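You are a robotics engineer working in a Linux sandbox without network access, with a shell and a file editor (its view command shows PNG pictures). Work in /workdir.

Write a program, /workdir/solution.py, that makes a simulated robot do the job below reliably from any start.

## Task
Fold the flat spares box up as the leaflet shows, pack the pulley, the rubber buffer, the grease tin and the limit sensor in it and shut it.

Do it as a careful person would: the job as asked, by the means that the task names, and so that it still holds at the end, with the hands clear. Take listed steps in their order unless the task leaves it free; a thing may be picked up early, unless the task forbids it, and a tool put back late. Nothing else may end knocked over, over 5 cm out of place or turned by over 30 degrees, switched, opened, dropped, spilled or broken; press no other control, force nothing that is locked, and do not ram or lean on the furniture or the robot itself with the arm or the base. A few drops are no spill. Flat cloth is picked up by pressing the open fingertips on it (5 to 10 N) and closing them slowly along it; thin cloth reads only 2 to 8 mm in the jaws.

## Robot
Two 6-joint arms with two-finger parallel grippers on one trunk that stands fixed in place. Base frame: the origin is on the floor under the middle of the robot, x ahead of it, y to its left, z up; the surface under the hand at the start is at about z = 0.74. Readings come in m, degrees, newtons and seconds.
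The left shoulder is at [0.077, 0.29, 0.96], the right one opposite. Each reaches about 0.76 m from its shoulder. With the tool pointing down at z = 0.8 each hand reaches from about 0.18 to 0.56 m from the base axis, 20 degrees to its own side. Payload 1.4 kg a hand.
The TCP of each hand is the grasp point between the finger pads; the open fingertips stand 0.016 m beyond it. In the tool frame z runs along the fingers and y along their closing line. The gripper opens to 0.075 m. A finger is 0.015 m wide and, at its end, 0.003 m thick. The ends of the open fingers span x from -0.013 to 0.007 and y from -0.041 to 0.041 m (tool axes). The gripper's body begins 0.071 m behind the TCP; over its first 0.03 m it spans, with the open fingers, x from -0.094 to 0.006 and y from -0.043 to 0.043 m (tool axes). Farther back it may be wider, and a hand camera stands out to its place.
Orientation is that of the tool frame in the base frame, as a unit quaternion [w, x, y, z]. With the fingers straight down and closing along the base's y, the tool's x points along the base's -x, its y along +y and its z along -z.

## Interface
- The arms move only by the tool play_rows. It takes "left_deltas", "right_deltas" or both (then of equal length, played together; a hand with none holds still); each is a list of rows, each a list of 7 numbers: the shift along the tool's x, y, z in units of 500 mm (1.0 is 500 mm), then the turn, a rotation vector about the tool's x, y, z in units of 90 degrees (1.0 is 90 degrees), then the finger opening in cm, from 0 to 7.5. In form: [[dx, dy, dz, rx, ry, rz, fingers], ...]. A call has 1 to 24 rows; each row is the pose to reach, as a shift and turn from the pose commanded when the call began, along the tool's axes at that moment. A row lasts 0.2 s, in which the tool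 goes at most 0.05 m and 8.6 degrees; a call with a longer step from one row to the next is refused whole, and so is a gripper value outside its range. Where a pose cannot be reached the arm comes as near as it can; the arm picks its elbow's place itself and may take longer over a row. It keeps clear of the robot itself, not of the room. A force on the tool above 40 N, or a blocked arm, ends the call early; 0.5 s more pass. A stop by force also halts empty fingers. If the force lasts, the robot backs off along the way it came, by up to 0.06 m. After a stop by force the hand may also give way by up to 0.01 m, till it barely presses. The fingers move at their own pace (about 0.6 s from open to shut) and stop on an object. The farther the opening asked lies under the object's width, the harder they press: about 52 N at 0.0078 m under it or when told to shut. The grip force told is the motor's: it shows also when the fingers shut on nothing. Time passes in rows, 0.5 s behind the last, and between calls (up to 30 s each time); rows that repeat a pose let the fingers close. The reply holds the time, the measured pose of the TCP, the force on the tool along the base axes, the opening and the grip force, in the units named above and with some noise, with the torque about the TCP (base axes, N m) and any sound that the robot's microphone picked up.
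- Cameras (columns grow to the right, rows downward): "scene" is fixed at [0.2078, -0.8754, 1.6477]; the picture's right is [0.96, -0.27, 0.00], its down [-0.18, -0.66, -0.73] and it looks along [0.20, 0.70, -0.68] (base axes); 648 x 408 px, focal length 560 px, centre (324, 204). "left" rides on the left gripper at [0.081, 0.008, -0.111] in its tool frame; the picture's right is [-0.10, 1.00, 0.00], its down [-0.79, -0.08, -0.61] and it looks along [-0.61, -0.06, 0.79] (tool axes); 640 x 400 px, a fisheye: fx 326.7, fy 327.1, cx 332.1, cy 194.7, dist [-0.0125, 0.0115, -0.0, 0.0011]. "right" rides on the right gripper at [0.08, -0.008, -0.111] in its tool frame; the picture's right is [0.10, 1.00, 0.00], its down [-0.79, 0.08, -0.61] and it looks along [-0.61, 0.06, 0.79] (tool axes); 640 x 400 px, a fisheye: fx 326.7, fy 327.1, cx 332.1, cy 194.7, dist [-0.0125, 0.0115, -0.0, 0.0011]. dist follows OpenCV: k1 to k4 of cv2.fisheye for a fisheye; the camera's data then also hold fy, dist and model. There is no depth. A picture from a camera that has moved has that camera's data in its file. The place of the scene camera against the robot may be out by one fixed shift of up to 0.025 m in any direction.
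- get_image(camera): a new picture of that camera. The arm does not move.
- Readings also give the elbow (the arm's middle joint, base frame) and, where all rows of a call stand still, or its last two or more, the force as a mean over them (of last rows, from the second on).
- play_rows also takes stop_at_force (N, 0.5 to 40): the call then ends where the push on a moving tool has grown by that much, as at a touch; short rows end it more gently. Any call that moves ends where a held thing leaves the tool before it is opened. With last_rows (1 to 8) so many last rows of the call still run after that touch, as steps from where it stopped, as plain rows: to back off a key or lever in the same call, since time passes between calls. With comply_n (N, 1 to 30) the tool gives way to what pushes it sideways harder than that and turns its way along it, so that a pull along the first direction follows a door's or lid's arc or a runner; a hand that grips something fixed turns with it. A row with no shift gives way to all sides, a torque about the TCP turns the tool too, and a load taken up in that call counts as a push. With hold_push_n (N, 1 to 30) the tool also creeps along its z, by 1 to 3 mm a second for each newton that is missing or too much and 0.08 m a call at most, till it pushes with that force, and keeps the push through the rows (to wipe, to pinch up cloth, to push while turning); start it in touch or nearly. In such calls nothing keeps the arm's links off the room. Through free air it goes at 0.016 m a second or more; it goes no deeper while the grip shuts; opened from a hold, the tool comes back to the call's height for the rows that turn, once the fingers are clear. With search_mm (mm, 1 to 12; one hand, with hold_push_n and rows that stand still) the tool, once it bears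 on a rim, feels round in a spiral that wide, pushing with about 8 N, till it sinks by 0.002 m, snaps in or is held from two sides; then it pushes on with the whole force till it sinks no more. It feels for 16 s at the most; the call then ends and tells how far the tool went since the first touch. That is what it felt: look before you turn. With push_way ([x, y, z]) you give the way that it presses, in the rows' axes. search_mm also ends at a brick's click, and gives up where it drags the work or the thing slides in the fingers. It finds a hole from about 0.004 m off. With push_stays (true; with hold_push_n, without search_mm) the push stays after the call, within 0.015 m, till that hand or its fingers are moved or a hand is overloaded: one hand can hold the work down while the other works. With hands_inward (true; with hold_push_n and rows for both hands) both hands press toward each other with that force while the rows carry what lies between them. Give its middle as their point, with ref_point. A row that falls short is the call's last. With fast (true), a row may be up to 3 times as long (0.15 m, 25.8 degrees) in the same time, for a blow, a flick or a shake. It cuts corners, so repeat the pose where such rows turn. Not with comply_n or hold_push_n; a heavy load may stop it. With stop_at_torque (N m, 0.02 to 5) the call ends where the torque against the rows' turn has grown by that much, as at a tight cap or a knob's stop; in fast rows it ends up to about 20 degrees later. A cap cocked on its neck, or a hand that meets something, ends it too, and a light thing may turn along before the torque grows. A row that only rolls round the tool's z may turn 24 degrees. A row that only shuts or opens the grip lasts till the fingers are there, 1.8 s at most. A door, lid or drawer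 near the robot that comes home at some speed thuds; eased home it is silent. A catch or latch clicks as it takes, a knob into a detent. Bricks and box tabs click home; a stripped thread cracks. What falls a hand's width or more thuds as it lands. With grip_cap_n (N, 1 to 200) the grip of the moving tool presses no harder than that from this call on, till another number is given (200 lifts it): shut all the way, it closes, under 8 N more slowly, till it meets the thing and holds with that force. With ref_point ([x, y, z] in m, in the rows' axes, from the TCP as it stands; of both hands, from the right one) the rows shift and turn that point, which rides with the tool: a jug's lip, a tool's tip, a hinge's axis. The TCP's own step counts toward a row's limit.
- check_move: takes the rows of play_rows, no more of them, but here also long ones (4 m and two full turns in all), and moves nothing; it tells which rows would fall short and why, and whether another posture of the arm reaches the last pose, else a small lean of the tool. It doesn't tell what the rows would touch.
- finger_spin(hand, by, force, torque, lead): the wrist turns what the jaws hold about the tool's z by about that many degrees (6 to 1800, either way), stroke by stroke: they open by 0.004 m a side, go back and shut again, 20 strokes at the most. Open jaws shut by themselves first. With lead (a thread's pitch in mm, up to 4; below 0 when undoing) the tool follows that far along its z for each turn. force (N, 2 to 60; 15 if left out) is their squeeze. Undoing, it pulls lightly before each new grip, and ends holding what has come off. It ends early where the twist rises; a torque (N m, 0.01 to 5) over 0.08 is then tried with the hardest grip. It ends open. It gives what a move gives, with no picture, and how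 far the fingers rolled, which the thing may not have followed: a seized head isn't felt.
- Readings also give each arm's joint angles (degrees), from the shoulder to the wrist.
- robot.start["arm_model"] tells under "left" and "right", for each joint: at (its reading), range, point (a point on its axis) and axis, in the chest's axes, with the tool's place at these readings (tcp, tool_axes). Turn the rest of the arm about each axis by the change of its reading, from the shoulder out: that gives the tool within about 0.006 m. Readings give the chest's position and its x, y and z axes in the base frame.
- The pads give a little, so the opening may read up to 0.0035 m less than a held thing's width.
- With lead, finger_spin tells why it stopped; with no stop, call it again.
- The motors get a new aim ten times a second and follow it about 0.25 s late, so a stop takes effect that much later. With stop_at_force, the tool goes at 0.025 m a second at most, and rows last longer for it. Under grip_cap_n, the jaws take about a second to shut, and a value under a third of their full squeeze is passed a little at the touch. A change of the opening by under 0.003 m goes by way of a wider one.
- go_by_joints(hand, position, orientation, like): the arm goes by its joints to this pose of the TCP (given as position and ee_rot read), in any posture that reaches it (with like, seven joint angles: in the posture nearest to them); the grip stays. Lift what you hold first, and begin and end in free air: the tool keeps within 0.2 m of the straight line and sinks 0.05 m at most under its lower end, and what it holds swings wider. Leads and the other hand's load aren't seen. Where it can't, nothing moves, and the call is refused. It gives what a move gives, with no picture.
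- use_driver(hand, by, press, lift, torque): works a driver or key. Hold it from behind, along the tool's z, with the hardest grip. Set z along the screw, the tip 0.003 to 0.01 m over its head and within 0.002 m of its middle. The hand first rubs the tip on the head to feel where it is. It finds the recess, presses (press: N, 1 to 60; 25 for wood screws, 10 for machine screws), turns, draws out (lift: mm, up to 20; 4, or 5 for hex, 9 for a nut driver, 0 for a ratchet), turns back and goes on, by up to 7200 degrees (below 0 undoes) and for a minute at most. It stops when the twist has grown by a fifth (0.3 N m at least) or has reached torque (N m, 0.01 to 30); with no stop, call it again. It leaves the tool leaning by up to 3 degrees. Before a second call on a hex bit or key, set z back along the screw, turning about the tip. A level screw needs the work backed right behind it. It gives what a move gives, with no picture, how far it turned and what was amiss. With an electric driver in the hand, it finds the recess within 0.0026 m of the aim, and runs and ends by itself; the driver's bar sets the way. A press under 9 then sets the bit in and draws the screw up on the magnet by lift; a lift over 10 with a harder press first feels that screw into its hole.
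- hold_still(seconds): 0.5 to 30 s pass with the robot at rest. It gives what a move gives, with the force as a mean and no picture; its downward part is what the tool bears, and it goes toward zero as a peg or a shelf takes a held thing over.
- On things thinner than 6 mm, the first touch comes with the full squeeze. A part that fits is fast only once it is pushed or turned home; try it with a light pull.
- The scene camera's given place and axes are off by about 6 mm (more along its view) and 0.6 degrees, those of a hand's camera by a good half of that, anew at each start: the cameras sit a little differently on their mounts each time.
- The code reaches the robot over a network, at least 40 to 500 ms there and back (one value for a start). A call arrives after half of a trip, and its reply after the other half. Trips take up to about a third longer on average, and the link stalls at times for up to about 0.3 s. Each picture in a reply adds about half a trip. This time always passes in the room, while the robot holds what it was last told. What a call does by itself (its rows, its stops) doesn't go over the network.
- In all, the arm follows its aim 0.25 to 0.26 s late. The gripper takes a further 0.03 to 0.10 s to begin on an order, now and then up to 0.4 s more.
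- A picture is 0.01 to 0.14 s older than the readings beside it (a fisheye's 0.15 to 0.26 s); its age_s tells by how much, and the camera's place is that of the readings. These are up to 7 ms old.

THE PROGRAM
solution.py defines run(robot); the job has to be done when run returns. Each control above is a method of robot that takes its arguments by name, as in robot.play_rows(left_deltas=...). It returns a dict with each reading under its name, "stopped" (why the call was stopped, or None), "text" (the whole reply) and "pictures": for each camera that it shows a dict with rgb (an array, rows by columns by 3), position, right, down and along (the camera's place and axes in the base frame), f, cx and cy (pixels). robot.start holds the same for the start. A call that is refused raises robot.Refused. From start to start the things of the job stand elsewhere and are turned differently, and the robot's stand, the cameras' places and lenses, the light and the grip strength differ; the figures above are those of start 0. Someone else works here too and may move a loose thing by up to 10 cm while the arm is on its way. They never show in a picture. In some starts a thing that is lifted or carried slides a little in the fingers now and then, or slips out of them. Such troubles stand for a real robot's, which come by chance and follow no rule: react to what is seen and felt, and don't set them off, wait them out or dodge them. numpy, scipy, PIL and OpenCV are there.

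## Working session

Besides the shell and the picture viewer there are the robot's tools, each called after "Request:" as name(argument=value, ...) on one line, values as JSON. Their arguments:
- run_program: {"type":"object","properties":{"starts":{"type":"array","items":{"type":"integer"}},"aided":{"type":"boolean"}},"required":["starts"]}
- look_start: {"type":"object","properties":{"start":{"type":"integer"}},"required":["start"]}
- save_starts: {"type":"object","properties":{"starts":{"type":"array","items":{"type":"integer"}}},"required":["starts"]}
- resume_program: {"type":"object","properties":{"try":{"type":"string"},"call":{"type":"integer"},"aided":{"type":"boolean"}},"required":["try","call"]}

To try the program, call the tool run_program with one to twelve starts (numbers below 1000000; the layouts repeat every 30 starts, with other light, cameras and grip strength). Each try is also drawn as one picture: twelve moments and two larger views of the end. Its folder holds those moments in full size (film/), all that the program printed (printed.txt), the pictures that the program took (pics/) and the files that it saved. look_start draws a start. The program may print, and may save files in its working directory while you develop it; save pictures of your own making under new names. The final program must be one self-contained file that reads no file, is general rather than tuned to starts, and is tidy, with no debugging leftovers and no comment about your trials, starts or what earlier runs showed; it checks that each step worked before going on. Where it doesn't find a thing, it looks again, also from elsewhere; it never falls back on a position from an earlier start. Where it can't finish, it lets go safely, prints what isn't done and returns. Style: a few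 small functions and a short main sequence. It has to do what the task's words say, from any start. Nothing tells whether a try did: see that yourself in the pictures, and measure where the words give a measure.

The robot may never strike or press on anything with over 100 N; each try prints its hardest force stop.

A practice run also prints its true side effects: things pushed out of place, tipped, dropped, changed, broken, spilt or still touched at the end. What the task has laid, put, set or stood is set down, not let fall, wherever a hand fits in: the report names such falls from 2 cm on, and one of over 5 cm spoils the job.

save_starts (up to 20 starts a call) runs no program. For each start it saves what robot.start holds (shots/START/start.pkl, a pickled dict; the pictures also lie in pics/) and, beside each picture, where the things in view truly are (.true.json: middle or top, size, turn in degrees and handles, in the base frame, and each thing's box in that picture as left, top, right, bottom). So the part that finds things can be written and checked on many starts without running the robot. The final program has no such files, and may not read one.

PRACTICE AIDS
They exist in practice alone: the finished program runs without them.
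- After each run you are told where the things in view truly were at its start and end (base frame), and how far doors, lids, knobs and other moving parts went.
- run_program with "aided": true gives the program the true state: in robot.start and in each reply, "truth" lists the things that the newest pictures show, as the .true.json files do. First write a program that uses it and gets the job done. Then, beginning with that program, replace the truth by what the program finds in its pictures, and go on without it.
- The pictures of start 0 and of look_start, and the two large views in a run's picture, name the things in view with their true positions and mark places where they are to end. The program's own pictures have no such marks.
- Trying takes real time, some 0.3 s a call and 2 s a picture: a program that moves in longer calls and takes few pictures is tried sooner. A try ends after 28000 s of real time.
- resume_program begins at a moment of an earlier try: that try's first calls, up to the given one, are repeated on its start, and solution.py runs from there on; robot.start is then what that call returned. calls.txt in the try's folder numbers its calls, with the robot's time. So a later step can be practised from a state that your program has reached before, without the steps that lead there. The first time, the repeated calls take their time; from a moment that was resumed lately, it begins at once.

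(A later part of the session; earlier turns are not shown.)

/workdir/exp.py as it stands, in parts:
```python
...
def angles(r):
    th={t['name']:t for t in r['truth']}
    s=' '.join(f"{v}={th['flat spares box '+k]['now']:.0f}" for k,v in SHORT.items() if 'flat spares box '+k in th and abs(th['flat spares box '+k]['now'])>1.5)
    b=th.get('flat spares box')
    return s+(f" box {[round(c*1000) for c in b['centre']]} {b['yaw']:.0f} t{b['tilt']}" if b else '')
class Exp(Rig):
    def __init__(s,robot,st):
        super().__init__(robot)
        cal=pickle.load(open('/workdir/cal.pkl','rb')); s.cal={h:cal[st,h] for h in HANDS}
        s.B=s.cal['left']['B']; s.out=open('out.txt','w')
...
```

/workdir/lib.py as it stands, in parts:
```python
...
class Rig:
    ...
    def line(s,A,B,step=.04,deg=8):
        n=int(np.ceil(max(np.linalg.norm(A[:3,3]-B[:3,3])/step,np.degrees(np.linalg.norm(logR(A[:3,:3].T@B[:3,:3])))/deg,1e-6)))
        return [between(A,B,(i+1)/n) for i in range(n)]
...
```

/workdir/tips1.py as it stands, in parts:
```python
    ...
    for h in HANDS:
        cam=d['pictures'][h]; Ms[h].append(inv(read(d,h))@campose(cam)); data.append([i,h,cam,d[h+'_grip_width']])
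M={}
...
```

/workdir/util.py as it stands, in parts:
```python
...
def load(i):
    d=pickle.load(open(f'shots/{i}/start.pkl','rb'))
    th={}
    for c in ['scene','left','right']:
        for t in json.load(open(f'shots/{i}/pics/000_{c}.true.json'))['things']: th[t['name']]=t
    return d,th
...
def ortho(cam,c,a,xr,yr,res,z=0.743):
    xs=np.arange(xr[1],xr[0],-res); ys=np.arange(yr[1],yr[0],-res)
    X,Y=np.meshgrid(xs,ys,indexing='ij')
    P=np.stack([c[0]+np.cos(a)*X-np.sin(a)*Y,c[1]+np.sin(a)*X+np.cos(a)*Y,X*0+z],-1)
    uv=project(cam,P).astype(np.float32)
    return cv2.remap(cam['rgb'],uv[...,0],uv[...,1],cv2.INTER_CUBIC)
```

```bash
cd /workdir && for s in 7 18 26; do echo == $s; cut -c1-130 runs/013_start$s/out.txt; done
```

```text
== 7
('down', 7, 8, 0.0565) [  -5.7 -255.5    1.8] [-1.54, 1.31, 19.36]  box [352, 100, 741] 174 t0
('shut', 0.0345, 7.6) [  -5.6 -262.9   -0.9] [1.75, 0.61, 18.72]  box [352, 96, 742] 174 t0
(5, 0.0345, 7.2) [  -6.9 -266.    -0.9] [-2.12, -5.28, 14.75] flap=5 box [344, 102, 742] 176 t0
(10, 0.0344, 7.3) [  -6.6 -265.5   -0.2] [-2.36, -4.82, 11.35] flap=10 box [344, 102, 742] 176 t0
(20, 0.0344, 7.3) [  -4.1 -253.6    0.2] [-1.84, -2.22, 7.78] flap=17 box [348, 115, 742] 176 t0
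(30, 0.0344, 7.1) [  -4.6 -252.8    0.6] [-2.85, -3.13, 7.18] flap=26 box [349, 115, 742] 176 t0
off [   2.2 -248.1   40.1] [1.12, -0.07, -3.53] flap=8 box [349, 116, 742] 176 t0
at [  -1.  -306.4   -0.4] [-4.4, -0.8, 2.9] flap=8 box [350, 114, 741] 176 t0
('  to', np.float64(28.5)) [  -0.8 -301.2    5.4] [-0.08, -3.14, -4.64] flap=15 box [350, 114, 741] 176 t0
('  to', np.float64(48.5)) [  -0.9 -297.3   15.8] [0.87, -3.93, -5.52] flap=31 box [350, 114, 741] 176 t0
('  to', 50) [  -0.8 -297.2   16. ] [1.5, -3.13, -5.77] flap=32 box [350, 114, 741] 176 t0
('BACK', 50) [   1.4 -338.4   22.5] [4.3, 0.1, -3.5] flap=13 box [350, 114, 742] 176 t0
wait [   1.2 -338.5   22.6] [4.4, 0.19, -3.12] flap=13 box [350, 114, 741] 176 t0
at [  -1.1 -306.1    2.3] [-4.1, -2.2, 3.4] flap=13 box [350, 114, 742] 176 t0
('  to', np.float64(32.8)) [  -1.7 -299.7    8.8] [0.55, -3.6, -4.44] flap=22 box [350, 114, 741] 176 t0
('  to', np.float64(52.8)) [  -1.7 -295.2   17.8] [0.41, -3.71, -5.53] flap=37 box [350, 114, 741] 176 t0
('  to', 70) [  -1.9 -289.3   23.9] [0.34, -5.85, -2.91] flap=49 box [350, 114, 742] 176 t0
('BACK', 70) [   6.7 -329.2   31.7] [4.8, 0.3, -2.7] flap=21 box [350, 114, 741] 176 t0
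wait [   6.5 -329.2   31.8] [4.78, 0.28, -2.85] flap=21 box [350, 114, 741] 176 t0
at [  -1.6 -305.2    5.9] [-4.3, -0.5, 2.1] flap=21 box [350, 114, 741] 176 t0
('  to', np.float64(41.4)) [  -2.6 -296.2   13.8] [0.44, -2.49, -4.34] flap=34 box [350, 114, 741] 176 t0
('  to', np.float64(61.4)) [  -2.6 -290.7   20.8] [-0.97, -3.97, -3.5] flap=47 box [350, 114, 741] 176 t0
('  to', np.float64(81.4)) [  -2.9 -283.3   26. ] [0.77, -6.91, 1.04] flap=60 box [350, 114, 742] 176 t0
('  to', 90) [  -3.4 -279.3   27.1] [0.01, -6.05, 3.01] flap=67 box [350, 114, 741] 176 t0
('BACK', 90) [   0.2 -316.8   31.5] [5.3, 0.4, -2.2] flap=34 box [350, 114, 741] 176 t0
wait [  -0.  -316.8   31.5] [4.42, 0.56, -2.63] flap=34 box [350, 114, 741] 176 t0
at [  -2.5 -302.9   11.8] [-5.2, -1.8, 1.2] flap=34 box [350, 114, 741] 176 t0
('  to', np.float64(53.9)) [  -1.5 -291.    19.9] [0.14, -2.63, -3.46] flap=47 box [350, 114, 741] 176 t0
('  to', np.float64(73.9)) [  -2.  -283.7   25.1] [0.77, -5.44, 0.44] flap=60 box [350, 114, 742] 176 t0
('  to', np.float64(93.9)) [  -2.5 -274.1   26.8] [-2.5, -4.72, 2.41] flap=75 box [350, 114, 741] 176 t0
('  to', 110) [  -2.6 -265.3   26.2] [-5.32, -4.8, 3.58] flap=89 box [350, 114, 741] 176 t0
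('BACK', 110) [   5.6 -317.3   33.8] [6.0, 0.5, -3.5] flap=46 box [350, 114, 742] 176 t0
wait [   5.4 -317.4   33.9] [4.87, 0.36, -2.86] flap=46 box [350, 114, 742] 176 t0
at [  -0.9 -299.9   19.4] [-5.2, -0.9, 1.9] flap=46 box [350, 114, 742] 176 t0
('  to', np.float64(65.8)) [  -1.3 -286.6   23.9] [-0.4, -4.42, 0.17] flap=55 box [350, 114, 741] 176 t0
('  to', np.float64(85.8)) [  -1.1 -275.3   27.3] [-3.6, -3.63, 1.42] flap=74 box [350, 115, 741] 176 t0
('  to', np.float64(105.8)) [  -2.2 -265.    26.6] [-4.58, -4.69, 3.19] flap=89 box [350, 115, 741] 176 t0
('  to', np.float64(125.8)) [  -3.1 -256.6   23.1] [-4.55, -4.67, 4.01] flap=108 box [350, 115, 742] 176 t0
('  to', 130) [  -3.4 -254.9   22.8] [-2.0, -3.9, 4.56] flap=112 box [350, 115, 741] 176 t0
('BACK', 130) [   3.1 -318.2   33.7] [5.0, 1.5, -3.4] flap=62 box [350, 115, 742] 176 t0
wait [   2.8 -318.3   33.7] [4.72, 0.62, -2.9] flap=62 box [350, 115, 742] 176 t0
at [  -1.8 -293.    26. ] [-4.0, -0.2, 3.1] flap=62 box [350, 115, 742] 176 t0
('  to', np.float64(81.8)) [  -1.2 -272.8   28.8] [-3.28, -2.61, 1.13] flap=78 box [350, 115, 741] 176 t0
('  to', np.float64(101.8)) [  -1.2 -263.4   28.4] [-5.86, -3.84, 2.13] flap=93 box [350, 115, 741] 176 t0
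('  to', np.float64(121.8)) [  -2.4 -256.6   25. ] [-4.79, -4.14, 3.74] flap=108 box [350, 115, 742] 176 t0
('  to', np.float64(141.8)) [  -5.8 -251.3   18.2] [-4.25, -4.27, 4.98] flap=125 box [350, 115, 742] 176 t0
('  to', 160) [  -5.8 -244.4   11.3] [-0.86, -3.31, 5.5] flap=149 box [350, 115, 741] 176 t0
('BACK', 160) [   2.9 -316.7   31.7] [5.5, 1.4, -3.3] flap=80 box [350, 115, 742] 176 t0
wait [   2.6 -316.8   31.8] [4.54, 0.67, -2.97] flap=80 box [350, 115, 742] 176 t0
wait [   2.4 -319.7   31.3] [3.04, 0.53, -2.42] flap=80 box [350, 115, 741] 176 t0
wait [   2.4 -319.6   31.7] [1.85, 0.45, -1.84] flap=80 box [350, 115, 741] 176 t0
== 18
('down', 7, 8, 0.0565) [  -3.6 -256.3    1.9] [-0.49, 1.59, 15.5]  box [360, 19, 741] -175 t0
('shut', 0.0346, 6.0) [  -3.6 -260.1    0.1] [2.78, 0.18, 14.17]  box [360, 16, 742] -175 t0
(5, 0.0344, 5.7) [  -4.9 -262.3   -0.1] [-1.33, -3.75, 10.08] flap=4 box [352, 23, 742] -174 t0
(10, 0.0344, 5.7) [  -5.4 -257.5   -0.1] [-1.47, -2.38, 10.06] flap=8 box [352, 28, 742] -174 t0
(20, 0.0344, 5.3) [  -4.9 -251.6   -0.2] [-3.83, -2.44, 9.08] flap=16 box [351, 34, 742] -174 t0
(30, 0.0106, 0.0) [  -4.2 -246.1   -3.6] [-1.95, -1.34, 5.55]  box [352, 30, 742] -174 t0
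off [   0.3 -244.1   42.9] [1.75, -0.22, -2.9]  box [351, 31, 741] -174 t0
('down', 7, 10, 0.0554) [  -2.1 -257.3    1.2] [2.76, 2.12, 19.44]  box [351, 31, 741] -174 t0
('shut', 0.0347, 6.1) [  -2.1 -262.2   -0.3] [3.56, 0.97, 17.85]  box [351, 27, 742] -174 t0
(5, 0.0347, 6.3) [  -2.9 -265.2   -0.8] [2.22, -4.52, 14.15] flap=5 box [343, 31, 742] -172 t0
(10, 0.0347, 6.0) [  -2.6 -264.6   -0.6] [-1.71, -4.63, 13.39] flap=10 box [343, 31, 742] -172 t0
(20, 0.0347, 6.2) [  -3.7 -254.6   -0.3] [-2.66, -3.31, 11.84] flap=17 box [341, 41, 742] -172 t0
(30, 0.0196, 0.0) [  -3.9 -250.5   -2.8] [0.2, -2.42, 9.86] flap=5 box [341, 40, 742] -173 t0
off [  -1.8 -243.5   40.3] [0.71, -0.13, -3.26] flap=6 box [336, 44, 741] -172 t0
('down', 9, 8, 0.0554) [  -3.9 -256.     3.7] [-1.63, 1.63, 20.03] flap=6 box [336, 44, 741] -172 t0
('shut', 0.0288, 5.5) [  -4.2 -265.5    0.3] [1.28, -0.71, 17.35]  box [337, 38, 742] -172 t0
off [  -0.5 -265.8   40.2] [3.83, -0.23, -2.3] flap=6 box [336, 48, 741] -172 t0
('down', 5.5, 8, 0.056) [  -2.2 -256.3    0.5] [-3.15, 0.94, 9.54] flap=6 box [336, 48, 741] -172 t0
('shut', 0.0394, 5.3) [  -2.1 -258.2    0. ] [3.41, 0.78, 9.52] flap=6 box [337, 45, 742] -172 t0
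(5, 0.0356, 9.4) [  -2.2 -263.6   -0.2] [0.28, -3.26, 9.83] flap=12 box [333, 47, 742] -172 t0
(10, 0.0353, 7.4) [  -2.3 -258.1    0.1] [-4.19, -3.27, 7.94] flap=16 box [330, 55, 742] -171 t0
(20, 0.0353, 7.1) [  -2.6 -253.    -0.1] [-2.57, -3.32, 9.87] flap=24 box [329, 60, 742] -171 t0
(30, 0.0353, 7.2) [  -2.6 -251.7   -0.2] [-2.03, -4.08, 8.66] flap=34 box [329, 60, 742] -171 t0
off [   0.8 -244.1   39.5] [0.74, -0.2, -2.79] flap=13 box [328, 61, 742] -171 t0
at [  -0.5 -306.7    2.4] [2.0, 0.2, 1.4] flap=13 box [329, 58, 742] -171 t0
('  to', np.float64(32.6)) [  -1.1 -299.4    9.1] [2.69, -3.07, -4.57] flap=23 box [329, 58, 742] -171 t0
('  to', np.float64(52.6)) [  -1.1 -294.9   17.5] [2.81, -4.53, -4.51] flap=37 box [329, 58, 742] -171 t0
('  to', np.float64(72.6)) [  -1.2 -288.4   24. ] [3.9, -5.99, -1.51] flap=51 box [329, 58, 742] -171 t0
('  to', np.float64(92.6)) [  -1.4 -278.3   28.4] [4.25, -6.53, 4.53] flap=68 box [329, 58, 742] -171 t0
('  to', 110) [  -1.2 -264.1   27.1] [-2.61, -3.34, 4.03] flap=91 box [329, 58, 742] -171 t0
('BACK', 110) [   1.8 -317.    34.3] [-5.0, 0.5, -0.6] flap=46 box [329, 58, 742] -171 t0
wait [   1.5 -316.9   34.7] [-4.35, 0.03, 0.29] flap=46 box [329, 58, 742] -171 t0
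at [   0.6 -298.6   21.6] [0.1, 0.2, 1.7] flap=46 box [329, 58, 742] -171 t0
('  to', np.float64(66.1)) [  -0.8 -285.6   24.8] [1.35, -3.84, -0.43] flap=57 box [329, 58, 742] -171 t0
('  to', np.float64(86.1)) [  -0.5 -272.9   27.5] [3.97, -2.15, -0.64] flap=78 box [329, 58, 742] -171 t0
('  to', np.float64(106.1)) [  -0.8 -264.9   27.1] [6.69, -1.97, -0.76] flap=90 box [329, 58, 742] -171 t0
('  to', np.float64(126.09999999999998)) [  -1.2 -256.8   24.1] [0.18, -3.44, 5.01] flap=107 box [329, 58, 742] -171 t0
('  to', np.float64(146.09999999999997)) [  -2.2 -249.    17.1] [-0.66, -3.35, 5.02] flap=132 box [329, 58, 742] -171 t0
('  to', 150) [  -2.3 -246.3   14.6] [-1.69, -3.24, 4.59] flap=141 box [329, 58, 742] -171 t0
('BACK', 150) [   1.7 -315.    33.5] [-2.2, 0.0, -2.4] flap=76 box [330, 58, 742] -171 t0
wait [   1.8 -315.1   33.7] [-1.33, -0.05, -1.82] flap=76 box [330, 58, 742] -171 t0
wait [   2.2 -318.    33.4] [-0.21, 0.04, -1.21] flap=76 box [330, 58, 742] -171 t0
wait [   2.4 -318.2   33.7] [0.31, 0.06, -0.88] flap=76 box [330, 58, 742] -171 t0
== 26
('down', 7, 8, 0.0565) [  -0.4 -256.7    2. ] [-0.64, 1.87, 13.66]  box [351, 28, 741] 170 t0
('shut', 0.0336, 5.3) [  -0.9 -262.4   -0.3] [0.9, 0.69, 13.25]  box [350, 26, 742] 170 t0
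(5, 0.0333, 5.4) [  -1.4 -264.2   -0.4] [-1.83, -3.25, 9.71] flap=5 box [342, 35, 742] 172 t0
(10, 0.0333, 5.0) [  -1.5 -260.3   -0.1] [-3.16, -2.63, 6.7] flap=8 box [343, 39, 742] 172 t0
(20, 0.0101, 0.1) [   1.  -250.7   -1.4] [-3.67, -1.87, 2.49]  box [343, 40, 742] 172 t0
off [   0.5 -253.5   46.1] [0.19, -0.06, -2.95]  box [343, 41, 742] 172 t0
('down', 7, 10, 0.0554) [   0.2 -257.2    1.8] [2.37, 1.77, 18.02]  box [343, 41, 742] 172 t0
('shut', 0.0336, 10.5) [   0.  -263.3   -0.6] [-1.09, 0.3, 14.48]  box [343, 38, 742] 172 t0
(5, 0.0336, 10.7) [  -1.2 -265.4   -0.7] [-2.41, -3.52, 10.51] flap=5 box [333, 46, 742] 174 t0
(10, 0.0331, 8.9) [  -1.3 -262.2   -0.1] [-3.13, -3.38, 8.02] flap=9 box [333, 49, 742] 174 t0
(20, 0.0331, 8.5) [  -1.7 -256.     0.5] [-2.62, -3.35, 7.87] flap=17 box [333, 55, 742] 174 t0
(30, 0.0043, 0.0) [   0.  -247.5   -3.9] [-2.06, -1.9, 3.17]  box [332, 56, 742] 174 t0
off [   1.5 -247.4   43.6] [0.11, -0.24, -3.08]  box [332, 57, 741] 174 t0
('down', 9, 8, 0.0554) [  -3.8 -257.6    3.2] [0.9, 1.83, 23.4]  box [332, 57, 741] 174 t0
('shut', 0.0287, 5.3) [  -4.6 -266.6   -0.3] [1.36, -1.05, 21.74]  box [332, 53, 742] 174 t0
off [  -0.6 -265.3   42.8] [0.11, 0.13, -2.96]  box [332, 56, 741] 174 t0
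('down', 5.5, 8, 0.0563) [  -1.4 -259.3   -0. ] [0.11, 0.75, 9.91]  box [332, 56, 741] 174 t0
('shut', 0.0386, 4.5) [  -1.1 -260.3   -0.7] [-1.44, 0.1, 11.77]  box [332, 53, 742] 174 t0
(5, 0.0351, 5.3) [  -1.4 -262.6   -0.2] [-3.14, -2.95, 6.68] flap=7 box [326, 60, 742] 176 t0
(10, 0.0325, 9.1) [  -1.  -259.5    0. ] [-1.46, -2.8, 6.78] flap=10 box [326, 66, 742] 176 t0
(20, 0.0157, 0.0) [  -0.7 -253.    -1.5] [-3.73, -3.06, 4.72]  box [324, 70, 742] 176 t0
off [   0.9 -254.    45.9] [0.44, -0.44, -3.0]  box [324, 73, 741] 176 t0
```

```bash
cd /workdir && cat util.py && python3 -c "
import json,glob,numpy as np
for s in range(30):
    th={}
    for f in glob.glob(f'shots/{s}/pics/*.true.json'):
        d=json.load(open(f))
        for t in (d if isinstance(d,list) else d.get('things',d)): th.setdefault(t['name'],[]).append(t)
    b=th['flat spares box'][0]; c=np.array(b['centre'][:2]); y=(b['yaw']+360)%360-180; a=np.radians(y)
    R=np.array([[np.cos(a),np.sin(a)],[-np.sin(a),np.cos(a)]])
    o=[(k[:8],v[0]['centre'][:2],v[0]['yaw']) for k,v in th.items() if k.startswith('orange')]
    it=[tuple(int(x) for x in np.round(1000*R@(np.array(th[k][0]['centre'][:2])-c))) for k in ('pulley','rubber buffer','grease tin','limit sensor') if k in th]
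    print(s,c,y,o[:1],it)
"

```

```text
import json,pickle,numpy as np,cv2
def load(i):
    d=pickle.load(open(f'shots/{i}/start.pkl','rb'))
    th={}
    for c in ['scene','left','right']:
        for t in json.load(open(f'shots/{i}/pics/000_{c}.true.json'))['things']: th[t['name']]=t
    return d,th
def project(cam,P):
    P=np.asarray(P,float)
    d=P-np.asarray(cam['position'])
    x=d@np.asarray(cam['right']);y=d@np.asarray(cam['down']);z=d@np.asarray(cam['along'])
    if cam.get('model')=='fisheye':
        r=np.hypot(x,y)+1e-12; th=np.arctan2(r,z); k=cam['dist']
        td=th*(1+k[0]*th**2+k[1]*th**4+k[2]*th**6+k[3]*th**8)
        return np.stack([cam['cx']+cam['f']*td*x/r,cam['cy']+cam['fy']*td*y/r],-1)
    return np.stack([cam['cx']+cam['f']*x/z,cam['cy']+cam['f']*y/z],-1)
def ortho(cam,c,a,xr,yr,res,z=0.743):
    xs=np.arange(xr[1],xr[0],-res); ys=np.arange(yr[1],yr[0],-res)
    X,Y=np.meshgrid(xs,ys,indexing='ij')
    P=np.stack([c[0]+np.cos(a)*X-np.sin(a)*Y,c[1]+np.sin(a)*X+np.cos(a)*Y,X*0+z],-1)
    uv=project(cam,P).astype(np.float32)
    return cv2.remap(cam['rgb'],uv[...,0],uv[...,1],cv2.INTER_CUBIC)
0 [0.3   0.023] 9.0 [] [(266, 34), (164, -102), (170, 18), (243, -43)]
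1 [ 0.37  -0.079] -3.0 [] [(189, -34), (182, 56), (148, 221), (195, -119)]
2 [0.249 0.02 ] 6.0 [] [(190, 179), (160, -225), (187, -149), (272, 28)]Traceback (most recent call last):
  File "<string>", line 10, in <module>
    o=[(k[:8],v[0]['centre'][:2],v[0]['yaw']) for k,v in th.items() if k.startswith('orange')]
                                 ~~~~^^^^^^^
KeyError: 'yaw'
```

```bash
cd /workdir && cat > lay.py <<'EOF'
from util import *
ims=[]
for s in range(30):
    d,th=load(s)
    b=th['flat spares box']; c=np.array(b['centre'][:2]); y=(b['yaw']+360)%360-180; a=np.radians(y)
    R=np.array([[np.cos(a),np.sin(a)],[-np.sin(a),np.cos(a)]])
    o=[(v['centre'][:2],v.get('yaw')) for k,v in th.items() if k.startswith('orange bridge')]
    it=[tuple(int(x) for x in np.round(1000*R@(np.array(th[k]['centre'][:2])-c))) for k in ('pulley','rubber buffer','grease tin','limit sensor') if k in th]
    print(s,c,y,o[:1],it)
    im=ortho(d['pictures']['scene'],(0,0),0,(0,.8),(-.55,.55),.0042,.74)
    im=(255*(im/255.)**.7).astype(np.uint8)
    for x in (.14,.3): cv2.line(im,(0,int((.8-x)/.0042)),(400,int((.8-x)/.0042)),(255,0,0),1)
    cv2.putText(im,str(s),(3,14),0,.5,(255,255,0),1); ims.append(im[...,::-1])
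cv2.imwrite('v/a.png',np.vstack([np.hstack(ims[i:i+6]) for i in range(0,30,6)]))
EOF
python3 lay.py
```

```text
0 [0.3   0.023] 9.0 [] [(266, 34), (164, -102), (170, 18), (243, -43)]
1 [ 0.37  -0.079] -3.0 [] [(189, -34), (182, 56), (148, 221), (195, -119)]
2 [0.249 0.02 ] 6.0 [] [(190, 179), (160, -225), (187, -149), (272, 28)]
3 [0.415 0.083] -13.0 [] [(30, 227), (161, -126), (225, -73), (198, -227)]
4 [0.266 0.112] -7.0 [] [(154, 202), (236, 39), (240, -65), (221, -266)]
5 [0.423 0.031] -18.0 [([0.3, 0.73], 0.0)] [(44, 232), (101, 160), (54, 309), (163, -105)]
6 [0.37  0.004] -27.0 [] [(179, -18), (79, 347), (256, 87), (147, 184)]
7 [0.352 0.1  ] -6.0 [] [(247, 89), (165, 91), (213, -139), (219, -231)]
8 [0.369 0.119] -40.0 [] [(93, 200), (237, 33), (260, -99), (164, 54)]
9 [0.259 0.106] 10.0 [] [(204, 197), (199, -305), (177, -121), (255, 36)]
10 [0.342 0.135] 12.0 [] [(282, 108), (177, -111), (203, -217), (189, -319)]
11 [0.448 0.126] -30.0 [] [(164, -72), (167, 51), (237, -55), (256, -159)]
12 [ 0.399 -0.098] -11.0 [] [(124, 186), (178, 62), (201, -199), (207, -12)]
13 [ 0.405 -0.009] 32.0 [([0.35, 0.63], 0.0)] [(161, -162), (250, 77), (166, -5), (73, -352)]
14 [0.324 0.012] -38.0 [] [(180, 29), (159, -98), (89, 223), (176, 103)]
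15 [0.312 0.139] 37.0 [] [(215, -97), (194, 4), (127, -248), (186, -177)]
16 [0.284 0.043] 2.0 [] [(243, 132), (223, 66), (211, -1), (209, -76)]
17 [0.336 0.01 ] -15.0 [] [(143, 197), (187, 78), (253, -18), (257, -83)]
18 [0.36  0.019] 5.0 [] [(239, -35), (180, 91), (290, 173), (199, -111)]
19 [0.412 0.008] -33.0 [] [(203, 77), (126, 213), (283, 41), (223, -113)]
20 [0.406 0.11 ] -16.0 [([0.35, 0.43], 0.0)] [(95, 209), (271, -91), (204, -109), (190, -7)]
21 [0.361 0.042] 2.0 [] [(139, 164), (200, 151), (165, 80), (224, -71)]
22 [0.344 0.098] -27.0 [([0.3, 0.48], 0.0)] [(-53, 268), (114, 271), (265, -24), (235, 78)]
23 [ 0.425 -0.077] -15.0 [] [(219, -74), (107, 199), (189, 58), (236, -11)]
24 [0.343 0.043] -19.0 [] [(170, 42), (-15, 225), (159, -170), (214, -61)]
25 [ 0.355 -0.011] -7.0 [] [(186, 97), (147, -10), (163, -100), (192, -204)]
26 [0.351 0.028] -10.0 [] [(169, 189), (238, -107), (204, 38), (223, 139)]
27 [0.29 0.02] -15.0 [([0.25, 0.38], 0.0)] [(200, 170), (236, -124), (178, -1), (207, 91)]
28 [ 0.373 -0.108] -18.0 [] [(16, 347), (204, -65), (200, 58), (146, -115)]
29 [0.377 0.002] -21.0 [] [(157, 146), (115, 270), (184, 85), (177, -84)]
```

View /workdir/v/a.png

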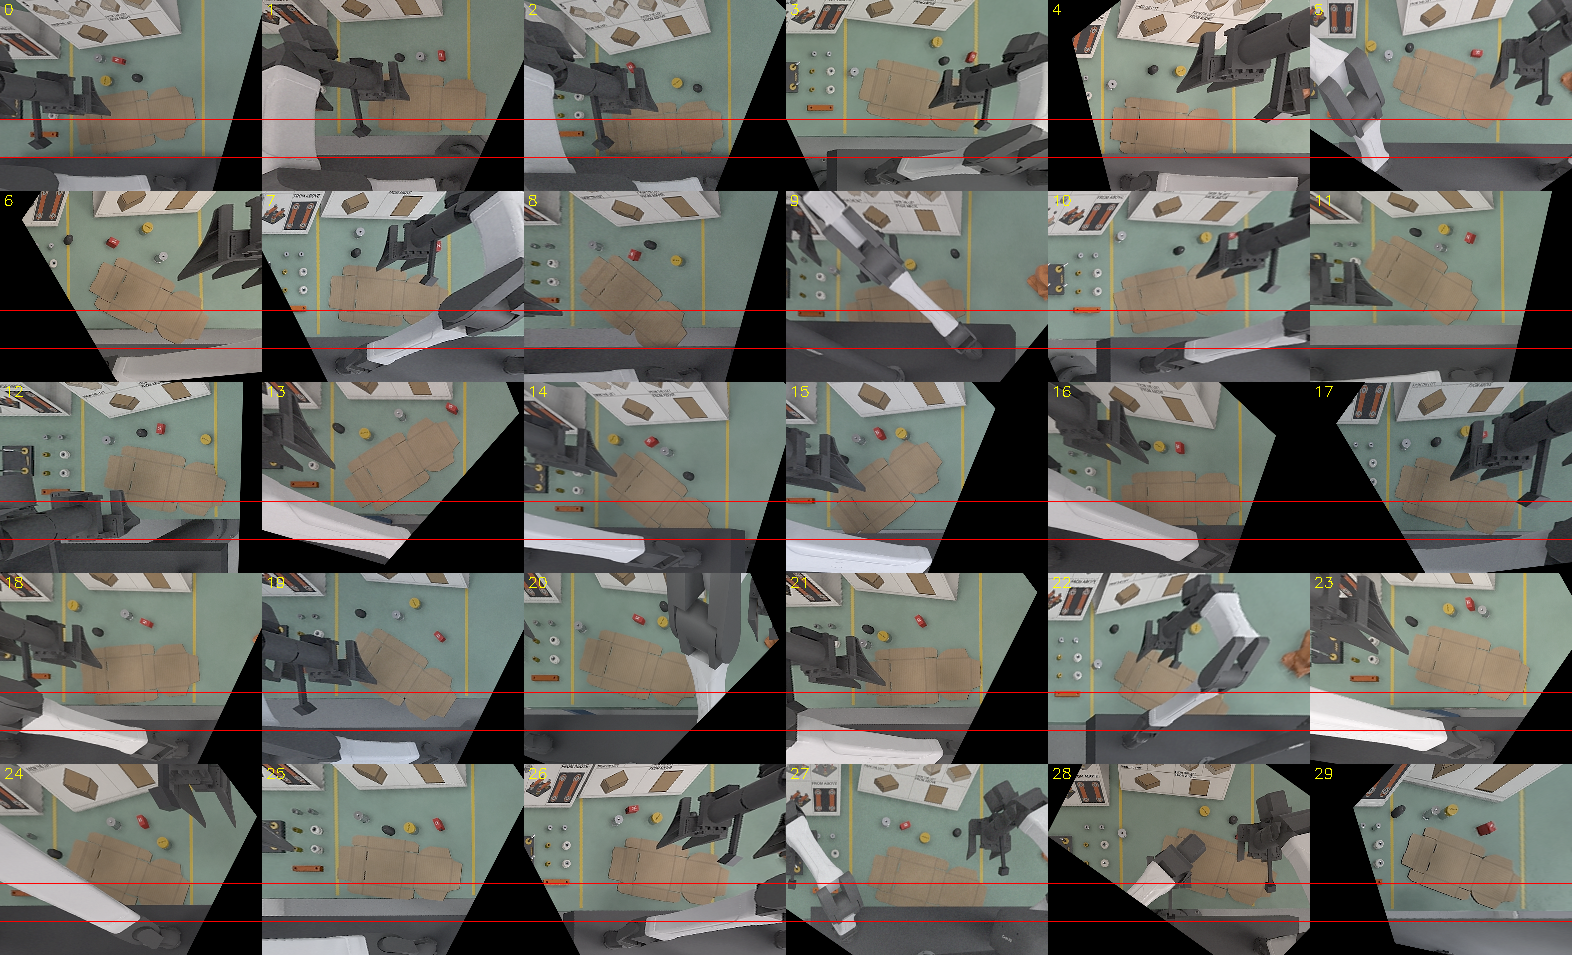

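```bash
cd /workdir && cat fit1.py | head -70; cat fit6.py; python3 - <<'EOF'
from util import *
import collections
acc=collections.defaultdict(list)
from fit2 import true_box
for s in range(30):
    d,th=load(s)
    b=th['flat spares box']; c=np.array(b['centre'][:2]); a=np.radians(b['yaw']+180)
    R=np.array([[np.cos(a),np.sin(a)],[-np.sin(a),np.cos(a)]])
    for k,t in th.items():
        if 'pivot' in t: acc[k].append(np.r_[R@(np.array(t['pivot'][:2])-c),R@(np.array(t['centre'][:2])-c)])
for k,v in acc.items(): print(k,len(v),np.round(np.mean(v,0)*1000,1))
EOF
```

```text
from fit0 import *
import sys
half=np.array([(0,.1770),(.021,.1770),(.022,.1795),(.055,.1795),(.056,.1770),(.0665,.1770),(.0675,.1236),(.0745,.1236),(.0745,.134),(.1065,.134),(.117,.115),(.117,.0732),(.1187,.0732),(.1187,-.0732),(.117,-.0732),(.117,-.108),(.1065,-.1275),(.074,-.1275),(.0665,-.128),(.0745,-.131),(.0865,-.1425),(.098,-.158),(.106,-.174),(.106,-.245),(.0675,-.260),(.0675,-.2666),(.063,-.2666),(.052,-.3046),(0,-.3046)])
def match(cam,C,half,reach):
    f=gaussian_filter(cam['rgb'].astype(float),(.7,.7,0)); chroma=(f[...,0]-f[...,1])/(f[...,0]+f[...,1]+10)
    P,N,I=samples(half)
    face=((C[:2,3]-P)*N).sum(1)>0
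    X=np.c_[P,np.where(face,0.,.0025)]
    c=withpose(cam,C); u=project(c,X); tg=project(c,X+np.c_[N[:,1],-N[:,0],0*N[:,0]]*1e-3)-u; o=project(c,X+np.c_[N,0*N[:,0]]*1e-3)-u
    n=np.c_[-tg[:,1],tg[:,0]]; n/=np.linalg.norm(n,axis=1)[:,None]; n*=np.sign((n*o).sum(1))[:,None]
    s=np.arange(-reach-3,reach+3.01,.5); pts=u[:,None]+n[:,None]*s[None,:,None]
    pr=map_coordinates(chroma,[pts[...,1],pts[...,0]],order=1,cval=np.nan)
    g=pr[:,:-4]-pr[:,4:]; g=np.nan_to_num(g)
    ins=np.roll(pr,5,1)[:,2:-2]; out=np.roll(pr,-5,1)[:,2:-2]
    g[~((ins>.05)&(out<-.04))]=0; g[:,:4]=0; g[:,-4:]=0
    k=g.argmax(1); ok=g.max(1)>.04
    r=np.arange(len(k)); k=np.clip(k,1,g.shape[1]-2); a,b,cc=g[r,k-1],g[r,k],g[r,k+1]
    d=s[2:-2][k]+.5*np.clip(.5*(a-cc)/(a-2*b+cc-1e-9),-1,1)
    return X[ok],(u+n*d[:,None])[ok],n[ok],N[ok],I[ok],face[ok]
def gravity(ch,q):
    "rough gravity torques at the joints"
    T,J,P=ch.fk(q,True); A=J[3:].T
    ms=[(1,(P[1]+P[2])/2,1.47),(2,(P[2]+P[3])/2,.98),(3,P[3]*.5+P[4]*.5,.47),(4,P[5],.4),(5,T[:3,3]+T[:3,:3]@[-.04,0,-.09],.7)]
    tau=np.zeros(6)
    for j,p,m in ms:
        for i in range(j+1): tau[i]+=A[i]@np.cross(p-P[i],[0,0,-9.81*m])
    return tau
if __name__=='__main__':
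    L=pickle.load(open('runs/004_start0/log.pkl','rb')); B0=box_truth(L['start'])
    ch={h:Chain(L['start']['arm_model'][h]) for h in HANDS}
    shots=L['shots'][:18]
    for sh in shots:
        h=sh['name']; sh['q']=joints(sh['r'],h); F,sh['J'],_=ch[h].fk(sh['q'],True); sh['tau']=gravity(ch[h],sh['q'])
        R=read(sh['r'],h); sh['M']=inv(R)@campose(sh['cam'])
        print(h,np.round((F[:3,3]-R[:3,3])*1000,1),np.round(np.degrees(logR(F[:3,:3]@R[:3,:3].T)),2),sh['M'][:3,3],np.round(sh['tau'],2))
    nE=2*len(half)
    for use_tau in (0,1):
        sig=np.r_[np.tile(np.r_[[.03]*6,[.003]*3,[.006]*3,[.01*use_tau+1e-9]*6],2),.0005,.0005,.0001,.003,[.001]*len(half),.0005]
        def model(x,sh):
            v=x*sig; k=HANDS.index(sh['name'])*18; a=v[k:k+18]; h=sh['name']
            T=ch[h].fk(sh['q']+a[:6]+a[12:]*sh['tau'])@inv(ch[h].fk(sh['q']))@read(sh['r'],h)
            B=B0@pose(v[36:39],rv([0,0,v[39]]))
            return inv(B)@T@sh['M']@pose(a[6:9],rv(a[9:12]))
        x=np.zeros(len(sig))
        for reach in (30,15,6,3,3):
            ms=[match(sh['cam'],model(x,sh),half,reach) for sh in shots]
            def res(x,split=False):
                out=[]; v=x*sig
                for sh,(X,t,n,N,I,face) in zip(shots,ms):
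                    I2=np.where(I<len(half),I,2*len(half)-2-I)
                    Y=X.copy(); Y[:,:2]+=N*v[40+I2][:,None]; Y[:,2]+=v[-1]*~face
                    out.append(((project(withpose(sh['cam'],model(x,sh)),Y)-t)*n).sum(1))
                return out if split else np.r_[np.concatenate(out)/2,x]
            x=least_squares(res,x,loss='soft_l1',f_scale=max(reach/10,.5),max_nfev=8).x
        v=x*sig
        for k in (0,18): print('dq',np.degrees(v[k:k+6]),'mount',v[k+6:k+9]*1000,np.degrees(v[k+9:k+12]),'c',np.degrees(v[k+12:k+18]))
        print('box',v[36:40],'edges',np.round(v[40:]*1000,1))
        print('rms',np.round([np.median(abs(e)) for e in res(x,True)],2))
    np.save('cal0.npy',v)
from fit5 import *
xs,M=pickle.load(open('mounts.pkl','rb'))
cal={}
for (run,h),vs in groups.items():
    st=int(run.split('start')[1]); As=[];ys=[];Ws=[]
    for v in vs:
        A,Cm,Jq=feats(v,'cB'); y=tw(inv(Cm)@v['B']@v['C'])
        As.append(A);ys.append(y);Ws.append(inv(inv(v['H'])+Jq@Jq.T*np.radians(.1)**2+np.diag([.0003]*3+[.001]*3)**2))
    H=sum(a.T@w@a for a,w in zip(As,Ws))+np.eye(24); b=sum(a.T@w@y for a,w,y in zip(As,Ws,ys))
    m=xs[st*2+HANDS.index(h)]-xs.mean(0); sc=np.array([.004]*3+[.006]*3); sd=np.array([.0005]*3+[.003]*3)
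    H[6:12,6:12]+=np.diag((sc/sd)**2); b[6:12]+=sc*m/sd**2
    x=np.linalg.solve(H,b)
    cal[st,h]=dict(dq=x[:6]*.04,mount=x[6:12]*sc,c=x[12:18]*np.array([0,.002,.003,.02,.03,.03]),t=x[18:21]*.004,r=x[21:]*.01,ch=vs[0]['ch'],B=vs[0]['B'])
    print(st,h,{k:np.round(v*1000,1) for k,v in cal[st,h].items() if k not in('ch','B')})
pickle.dump(cal,open('cal.pkl','wb'))
flat spares box lid 22 [   0.3 -123.6    0.4 -195.2]
flat spares box back wall 25 [   0.2  -76.6    0.2 -100.2]
flat spares box right lid wing 19 [ -66.5 -195.4  -84.3 -198.4]
flat spares box front wall 24 [ -0.   76.5  -0.1 100.3]
flat spares box wall top 24 [ -0.2 123.6  -0.2 127.2]
flat spares box inner wall 20 [  0.  130.5  -0.  153.8]
flat spares box right back ear 23 [-95.5 -73.4 -94.7 -99.8]
flat spares box left front ear 12 [ 95.5  73.2  94.8 102.5]
flat spares box left lid wing 15 [  67.4 -195.2   85.4 -198.2]
flat spares box left back ear 14 [ 95.8 -73.   95.1 -99.6]
flat spares box right front ear 22 [-95.8  73.2 -95.1 102.3]
flat spares box right side 22 [-71.5  -0.2 -95.2  -0.2]
flat spares box left side 11 [71.4  0.3 95.1  0.2]
flat spares box lid flap 13 [   0.2 -266.6    0.2 -285.7]
```

```bash
mkdir -p /workdir/old && cd /workdir && cat > core.py <<'EOF'
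from collections import namedtuple
import numpy as np
import cv2
from scipy.spatial.transform import Rotation

inv = np.linalg.inv
norm = np.linalg.norm


# ---------------------------------------------------------------- geometry

def pose(p=(0, 0, 0), R=None):
    T = np.eye(4)
    T[:3, 3] = p
    if R is not None:
        T[:3, :3] = R
    return T


def shift(x=0., y=0., z=0.):
    return pose((x, y, z))


def rotation(v):
    return cv2.Rodrigues(np.asarray(v, float))[0]


def rotvec(R):
    return Rotation.from_matrix(R).as_rotvec()


def rx(degrees):
    return pose(R=rotation([np.radians(degrees), 0, 0]))


def ry(degrees):
    return pose(R=rotation([0, np.radians(degrees), 0]))


def rz(degrees):
    return pose(R=rotation([0, 0, np.radians(degrees)]))


def cos(degrees):
    return np.cos(np.radians(degrees))


def sin(degrees):
    return np.sin(np.radians(degrees))


def nudge(v):
    return pose(v[:3], rotation(v[3:]))


def apply(T, points):
    return np.asarray(points, float) @ T[:3, :3].T + T[:3, 3]


def between(A, B, s):
    turn = rotvec(A[:3, :3].T @ B[:3, :3])
    return pose(A[:3, 3] + s * (B[:3, 3] - A[:3, 3]), A[:3, :3] @ rotation(s * turn))


def steps(A, B, length, degrees):
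    turn = np.degrees(norm(rotvec(A[:3, :3].T @ B[:3, :3])))
    return max(1, int(np.ceil(max(norm(A[:3, 3] - B[:3, 3]) / length, turn / degrees))))


DOWN = np.diag([-1., 1, -1, 1])
TIP = shift(z=.016)
TABLE = .74


# ---------------------------------------------------------------- the arms

STIFFNESS = np.array([250, 300, 300, 40, 12, 10.])    # N m / rad, of the joints' control
FLEX = np.array([0, .0006, .0005, .011, .014, 0])     # rad / N m, that the motors don't read
JOINTS = [0, 1, 3, 4, 5, 6]

# Where the fingertips are to be, the finger opening, the force they are to exert, the least number of rows to take.
Way = namedtuple('Way', 'tip grip force rows', defaults=(0., np.zeros(3), 1))


class Arm:
    """Kinematics of one arm, with its errors: joint offsets, place of its foot, seat of its camera."""

    def __init__(self, name, start):
        model, chest = start['arm_model'][name], np.array([0, 0, .96])
        self.name = name
        self.zero = np.radians(model['at'])[JOINTS]
        self.limits = np.radians(model['range'])[JOINTS]
        self.points = np.array(model['point'])[JOINTS] + chest
        self.axes = np.array(model['axis'])[JOINTS]
        self.axes /= norm(self.axes, axis=1)[:, None]
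        u, _, v = np.linalg.svd(np.array(model['tool_axes']).T)
        self.tool = pose(model['tcp'] + chest, u @ v)
        self.errors = np.zeros(18)
        self.q = self.zero
        self.read(start)
        self.commanded = self.reading
        self.way = Way(self.tip(), self.width)

    def read(self, reply):
        w, x, y, z = reply[self.name + '_ee_rot']
        self.reading = pose(reply[self.name + '_position'], Rotation.from_quat([x, y, z, w]).as_matrix())
        self.q = self.solve(self.reading, np.radians(reply[self.name + '_joint angles'])[JOINTS])[0]
        self.width = reply[self.name + '_grip_width']
        self.force = np.array(reply.get(self.name + '_mean force', reply[self.name + '_force']))

    def chain(self, q):
        """The tool's pose and Jacobian, and a point on each joint's axis."""
        T, points, axes = np.eye(4), np.zeros((6, 3)), np.zeros((6, 3))
        for i in range(6):
            points[i], axes[i] = apply(T, self.points[i]), T[:3, :3] @ self.axes[i]
            R = rotation(self.axes[i] * (q[i] - self.zero[i]))
            T = T @ pose(self.points[i] - R @ self.points[i], R)
        T = T @ self.tool
        return T, np.vstack([np.cross(axes, T[:3, 3] - points).T, axes.T]), points

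    def solve(self, goal, q):
        weights = np.array([1, 1, 1, .2, .2, .2])
        for _ in range(60):
            T, J, _ = self.chain(q)
            miss = weights * np.r_[goal[:3, 3] - T[:3, 3], rotvec(goal[:3, :3] @ T[:3, :3].T)]
            if norm(miss) < 2e-5:
                break
            J = J * weights[:, None]
            step = np.linalg.solve(J.T @ J + 1e-4 * np.eye(6), J.T @ miss)
            q = np.clip(q + step * min(1, .4 / abs(step).max()), self.limits[:, 0], self.limits[:, 1])
        return q, norm(miss)

    def gravity(self, q):
        T, J, p = self.chain(q)
        masses = [(1, (p[1] + p[2]) / 2, 1.47), (2, (p[2] + p[3]) / 2, .98), (3, (p[3] + p[4]) / 2, .47),
                  (4, p[5], .4), (5, apply(T, [-.04, 0, -.09]), .7)]
        torque = np.zeros(6)
        for last, place, mass in masses:
            moments = np.cross(place - p[:last + 1], [0, 0, -9.81 * mass])
            torque[:last + 1] += (J[3:].T[:last + 1] * moments).sum(1)
        return torque

    def foot(self, errors):
        return pose(self.points[0]) @ nudge(errors[6:12]) @ pose(-self.points[0])

    def tip(self):
        """Where the unloaded fingertips truly are."""
        q = self.q + self.errors[:6] + FLEX * self.gravity(self.q)
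        return self.foot(self.errors) @ self.chain(q)[0] @ TIP

    def command(self, way, q):
        """The pose to command so that the fingertips get to the way point and push with its force."""
        q, miss = self.solve(inv(self.foot(self.errors)) @ way.tip @ inv(TIP), q)
        T, J, _ = self.chain(q)
        torque = J.T @ np.r_[way.force, np.cross(T[:3, :3] @ TIP[:3, 3], way.force)]
        lead = torque * (1 / STIFFNESS + FLEX) - self.errors[:6] - FLEX * self.gravity(q)
        self.miss = miss
        return self.chain(q + lead)[0], q

    def rows(self, ways, speed):
        """The way points as poses to command, one for each row, with their finger openings."""
        rows, last, before, q = [], self.way, self.commanded, self.q
        for way in ways:
            n = max(way.rows, steps(last.tip, way.tip, speed * .2, 8))
            for s in np.arange(1, n + 1) / n:
                force = (1 - s) * np.asarray(last.force) + s * np.asarray(way.force)
                T, q = self.command(Way(between(last.tip, way.tip, s), 0, force), q)
                m = steps(before, T, .048, 8.4)
                rows += [(between(before, T, (k + 1) / m), (1 - s) * last.grip + s * way.grip) for k in range(m)]
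                before = T
            last = way
        self.way = last
        return rows


class Body:
    """Both arms."""

    def __init__(self, robot):
        self.robot, self.reply = robot, robot.start
        self.left, self.right = Arm('left', robot.start), Arm('right', robot.start)

    def move(self, plans, speed=.2, settle=0, **options):
        """Takes the arms through their way points together. Tells whether they got to the end."""
        paths = {arm: arm.rows(ways, speed) for arm, ways in plans.items()}
        length = max(map(len, paths.values())) + settle
        for first in range(0, length, 24):
            deltas = {}
            for arm, path in paths.items():
                part = (path + path[-1:] * length)[first:min(first + 24, length)]
                moves = [(inv(arm.commanded) @ T, grip) for T, grip in part]
                deltas[arm.name + '_deltas'] = [
                    np.r_[D[:3, 3] / .5, rotvec(D[:3, :3]) / (np.pi / 2), np.clip(grip * 100, 0, 7.5)].tolist()
                    for D, grip in moves]
                arm.commanded = part[-1][0]
            self.note(self.robot.play_rows(**deltas, **options))
            if self.reply['stopped']:
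                for arm in paths:
                    arm.commanded, arm.way = arm.reading, Way(arm.tip(), arm.way.grip)
                return False
        return True

    def note(self, reply):
        self.reply = reply
        self.left.read(reply)
        self.right.read(reply)


# ---------------------------------------------------------------- the box

CARD = .0026

# In the flat blank's frame: x across it, y toward the front wall. name: parent, middle of the crease, heading, length.
PANELS = {
    'far side': ('base', (.0715, 0), 0, .0472),
    'near side': ('base', (-.0715, 0), 180, .0472),
    'far front ear': ('far side', (.0955, .0732), 90, .0606),
    'near front ear': ('near side', (-.0955, .0732), 90, .0606),
    'far back ear': ('far side', (.0955, -.0732), -90, .0545),
    'near back ear': ('near side', (-.0955, -.0732), -90, .0545),
    'front wall': ('base', (0, .0765), 90, .0471),
    'wall top': ('front wall', (0, .1236), 90, .0069),
    'inner wall': ('wall top', (0, .1305), 90, .0458),
    'back wall': ('base', (0, -.0765), -90, .0471),
    'lid': ('back wall', (0, -.1236), -90, .143),
    'flap': ('lid', (0, -.2666), -90, .0385),
    'far wing': ('lid', (.067, -.1953), 0, .0392),
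    'near wing': ('lid', (-.067, -.1953), 180, .0392),
}
CREASES = {name: shift(*at, CARD / 2) @ rz(heading - 90) for name, (_, at, heading, _) in PANELS.items()}


def folded(angles):
    """For each panel, the motion that takes it from the flat blank to where these angles put it."""
    motions = {'base': np.eye(4)}
    for name, (parent, *_) in PANELS.items():
        motions[name] = motions[parent] @ CREASES[name] @ rx(angles[name]) @ inv(CREASES[name])
    return motions


class Box:
    def __init__(self):
        self.pose = np.eye(4)
        self.angles = dict.fromkeys(PANELS, 0.)

    def crease(self, name):
        """A frame with x along the crease, y along the panel when unfolded and z the way it folds."""
        return self.pose @ folded(self.angles)[PANELS[name][0]] @ CREASES[name]
EOF
cat > dev.py <<'EOF'
from core import *
import pickle
from scipy.optimize import least_squares
np.set_printoptions(precision=1,suppress=True,linewidth=200)
NAMES={k:'flat spares box '+k.replace('far','left').replace('near','right').replace('wing','lid wing').replace('flap','lid flap') for k in PANELS}
SHORT={k:''.join(w[0] for w in k.split()).upper() if ' ' in k else k for k in PANELS}
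SHORT.update({'front wall':'front','far wing':'Fwing','near wing':'Nwing','back wall':'back','inner wall':'inner','wall top':'top'})
def true_state(truth,box):
    th={t['name']:t for t in truth}
    for k,n in NAMES.items():
        if n in th: box.angles[k]=th[n]['now']
    m=folded(box.angles)
    P=[(apply(m[PANELS[k][0]],CREASES[k][:3,3])[:2],th[n]['pivot'][:2]) for k,n in NAMES.items() if n in th]
    if 'flat spares box' in th: P.append((np.zeros(2),th['flat spares box']['centre'][:2]))
    if len(P)<3: return
    A=np.array([p[0] for p in P]); B=np.array([p[1] for p in P])
    a=A-A.mean(0); b=B-B.mean(0); t=np.degrees(np.arctan2((a[:,0]*b[:,1]-a[:,1]*b[:,0]).sum(),(a*b).sum()))
    R=rz(t); box.pose=shift(*(B.mean(0)-R[:2,:2]@A.mean(0)),TABLE)@R
class Dev(Body):
    def __init__(s,robot,st):
        super().__init__(robot); s.out=open('out.txt','w'); s.box=Box(); s.calls=0
        cal=pickle.load(open('/workdir/cal.pkl','rb'))
        for a in (s.left,s.right):
            c=cal[st,a.name]; a.errors[:12]=np.r_[c['dq'],c['t'],c['r']]; a.way=Way(a.tip(),a.width)
        true_state(robot.start['truth'],s.box)
    def note(s,reply):
        super().note(reply); s.calls+=1
    def look(s,cam='scene'):
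        r=s.robot.get_image(camera=cam); s.calls+=1; true_state(r['truth'],s.box); s.reply['truth']=r['truth']
    def say(s,tag,arm=None):
        b=Box(); b.angles=dict(s.box.angles); b.pose=s.box.pose; true_state(s.reply['truth'],b)
        th={t['name']:t for t in s.reply['truth']}
        extra=[l for l in s.reply['text'].split('\n') if not l.startswith(('t:','left','right','chest'))]
        a='' if arm is None else f"{apply(inv(b.pose),arm.tip()[:3,3])*1000} w{arm.width*1000:.1f} F{arm.force}"
        ang=' '.join(f'{SHORT[k]}={v:.0f}' for k,v in b.angles.items() if abs(v)>1.5 and NAMES[k] in th)
        tl=th.get('flat spares box',{}).get('tilt',0)
        print(s.calls,tag,a,ang,f"B{b.pose[:2,3]*1000} {np.degrees(np.arctan2(b.pose[1,0],b.pose[0,0])):.1f}",f't{tl}' if tl else '',*extra,file=s.out,flush=True)
def which(robot):
    p=[t for t in robot.start['truth'] if t['name']=='pulley'][0]['centre']
    return min(((7,(.607,.163)),(18,(.601,.005)),(26,(.55,.185))),key=lambda a:np.hypot(a[1][0]-p[0],a[1][1]-p[1]))[0]
EOF
python3 -c "
import pickle;c=pickle.load(open('cal.pkl','rb'))
for k,v in c.items(): print(k,v['c'])
d=pickle.load(open('shots/7/start.pkl','rb')); print(d['arm_model']['left']['range'])
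"
```

```text
(18, 'left') [0.     0.0004 0.0011 0.0088 0.0191 0.0039]
(18, 'right') [ 0.      0.0006  0.0007  0.0124  0.0168 -0.0026]
(26, 'left') [0.     0.001  0.0003 0.0115 0.0123 0.0002]
(26, 'right') [ 0.      0.0007 -0.0003  0.0151  0.0168 -0.0092]
(7, 'left') [ 0.      0.0005  0.0004  0.0091  0.0047 -0.0007]
(7, 'right') [ 0.      0.0006  0.0002  0.0118  0.0135 -0.0022]
[[-148.0, 173.0], [-88.0, 118.0], [0.0, 0.0], [2.0, 175.0], [-88.0, 88.0], [2.0, 178.0], [-118.0, 118.0]]
```

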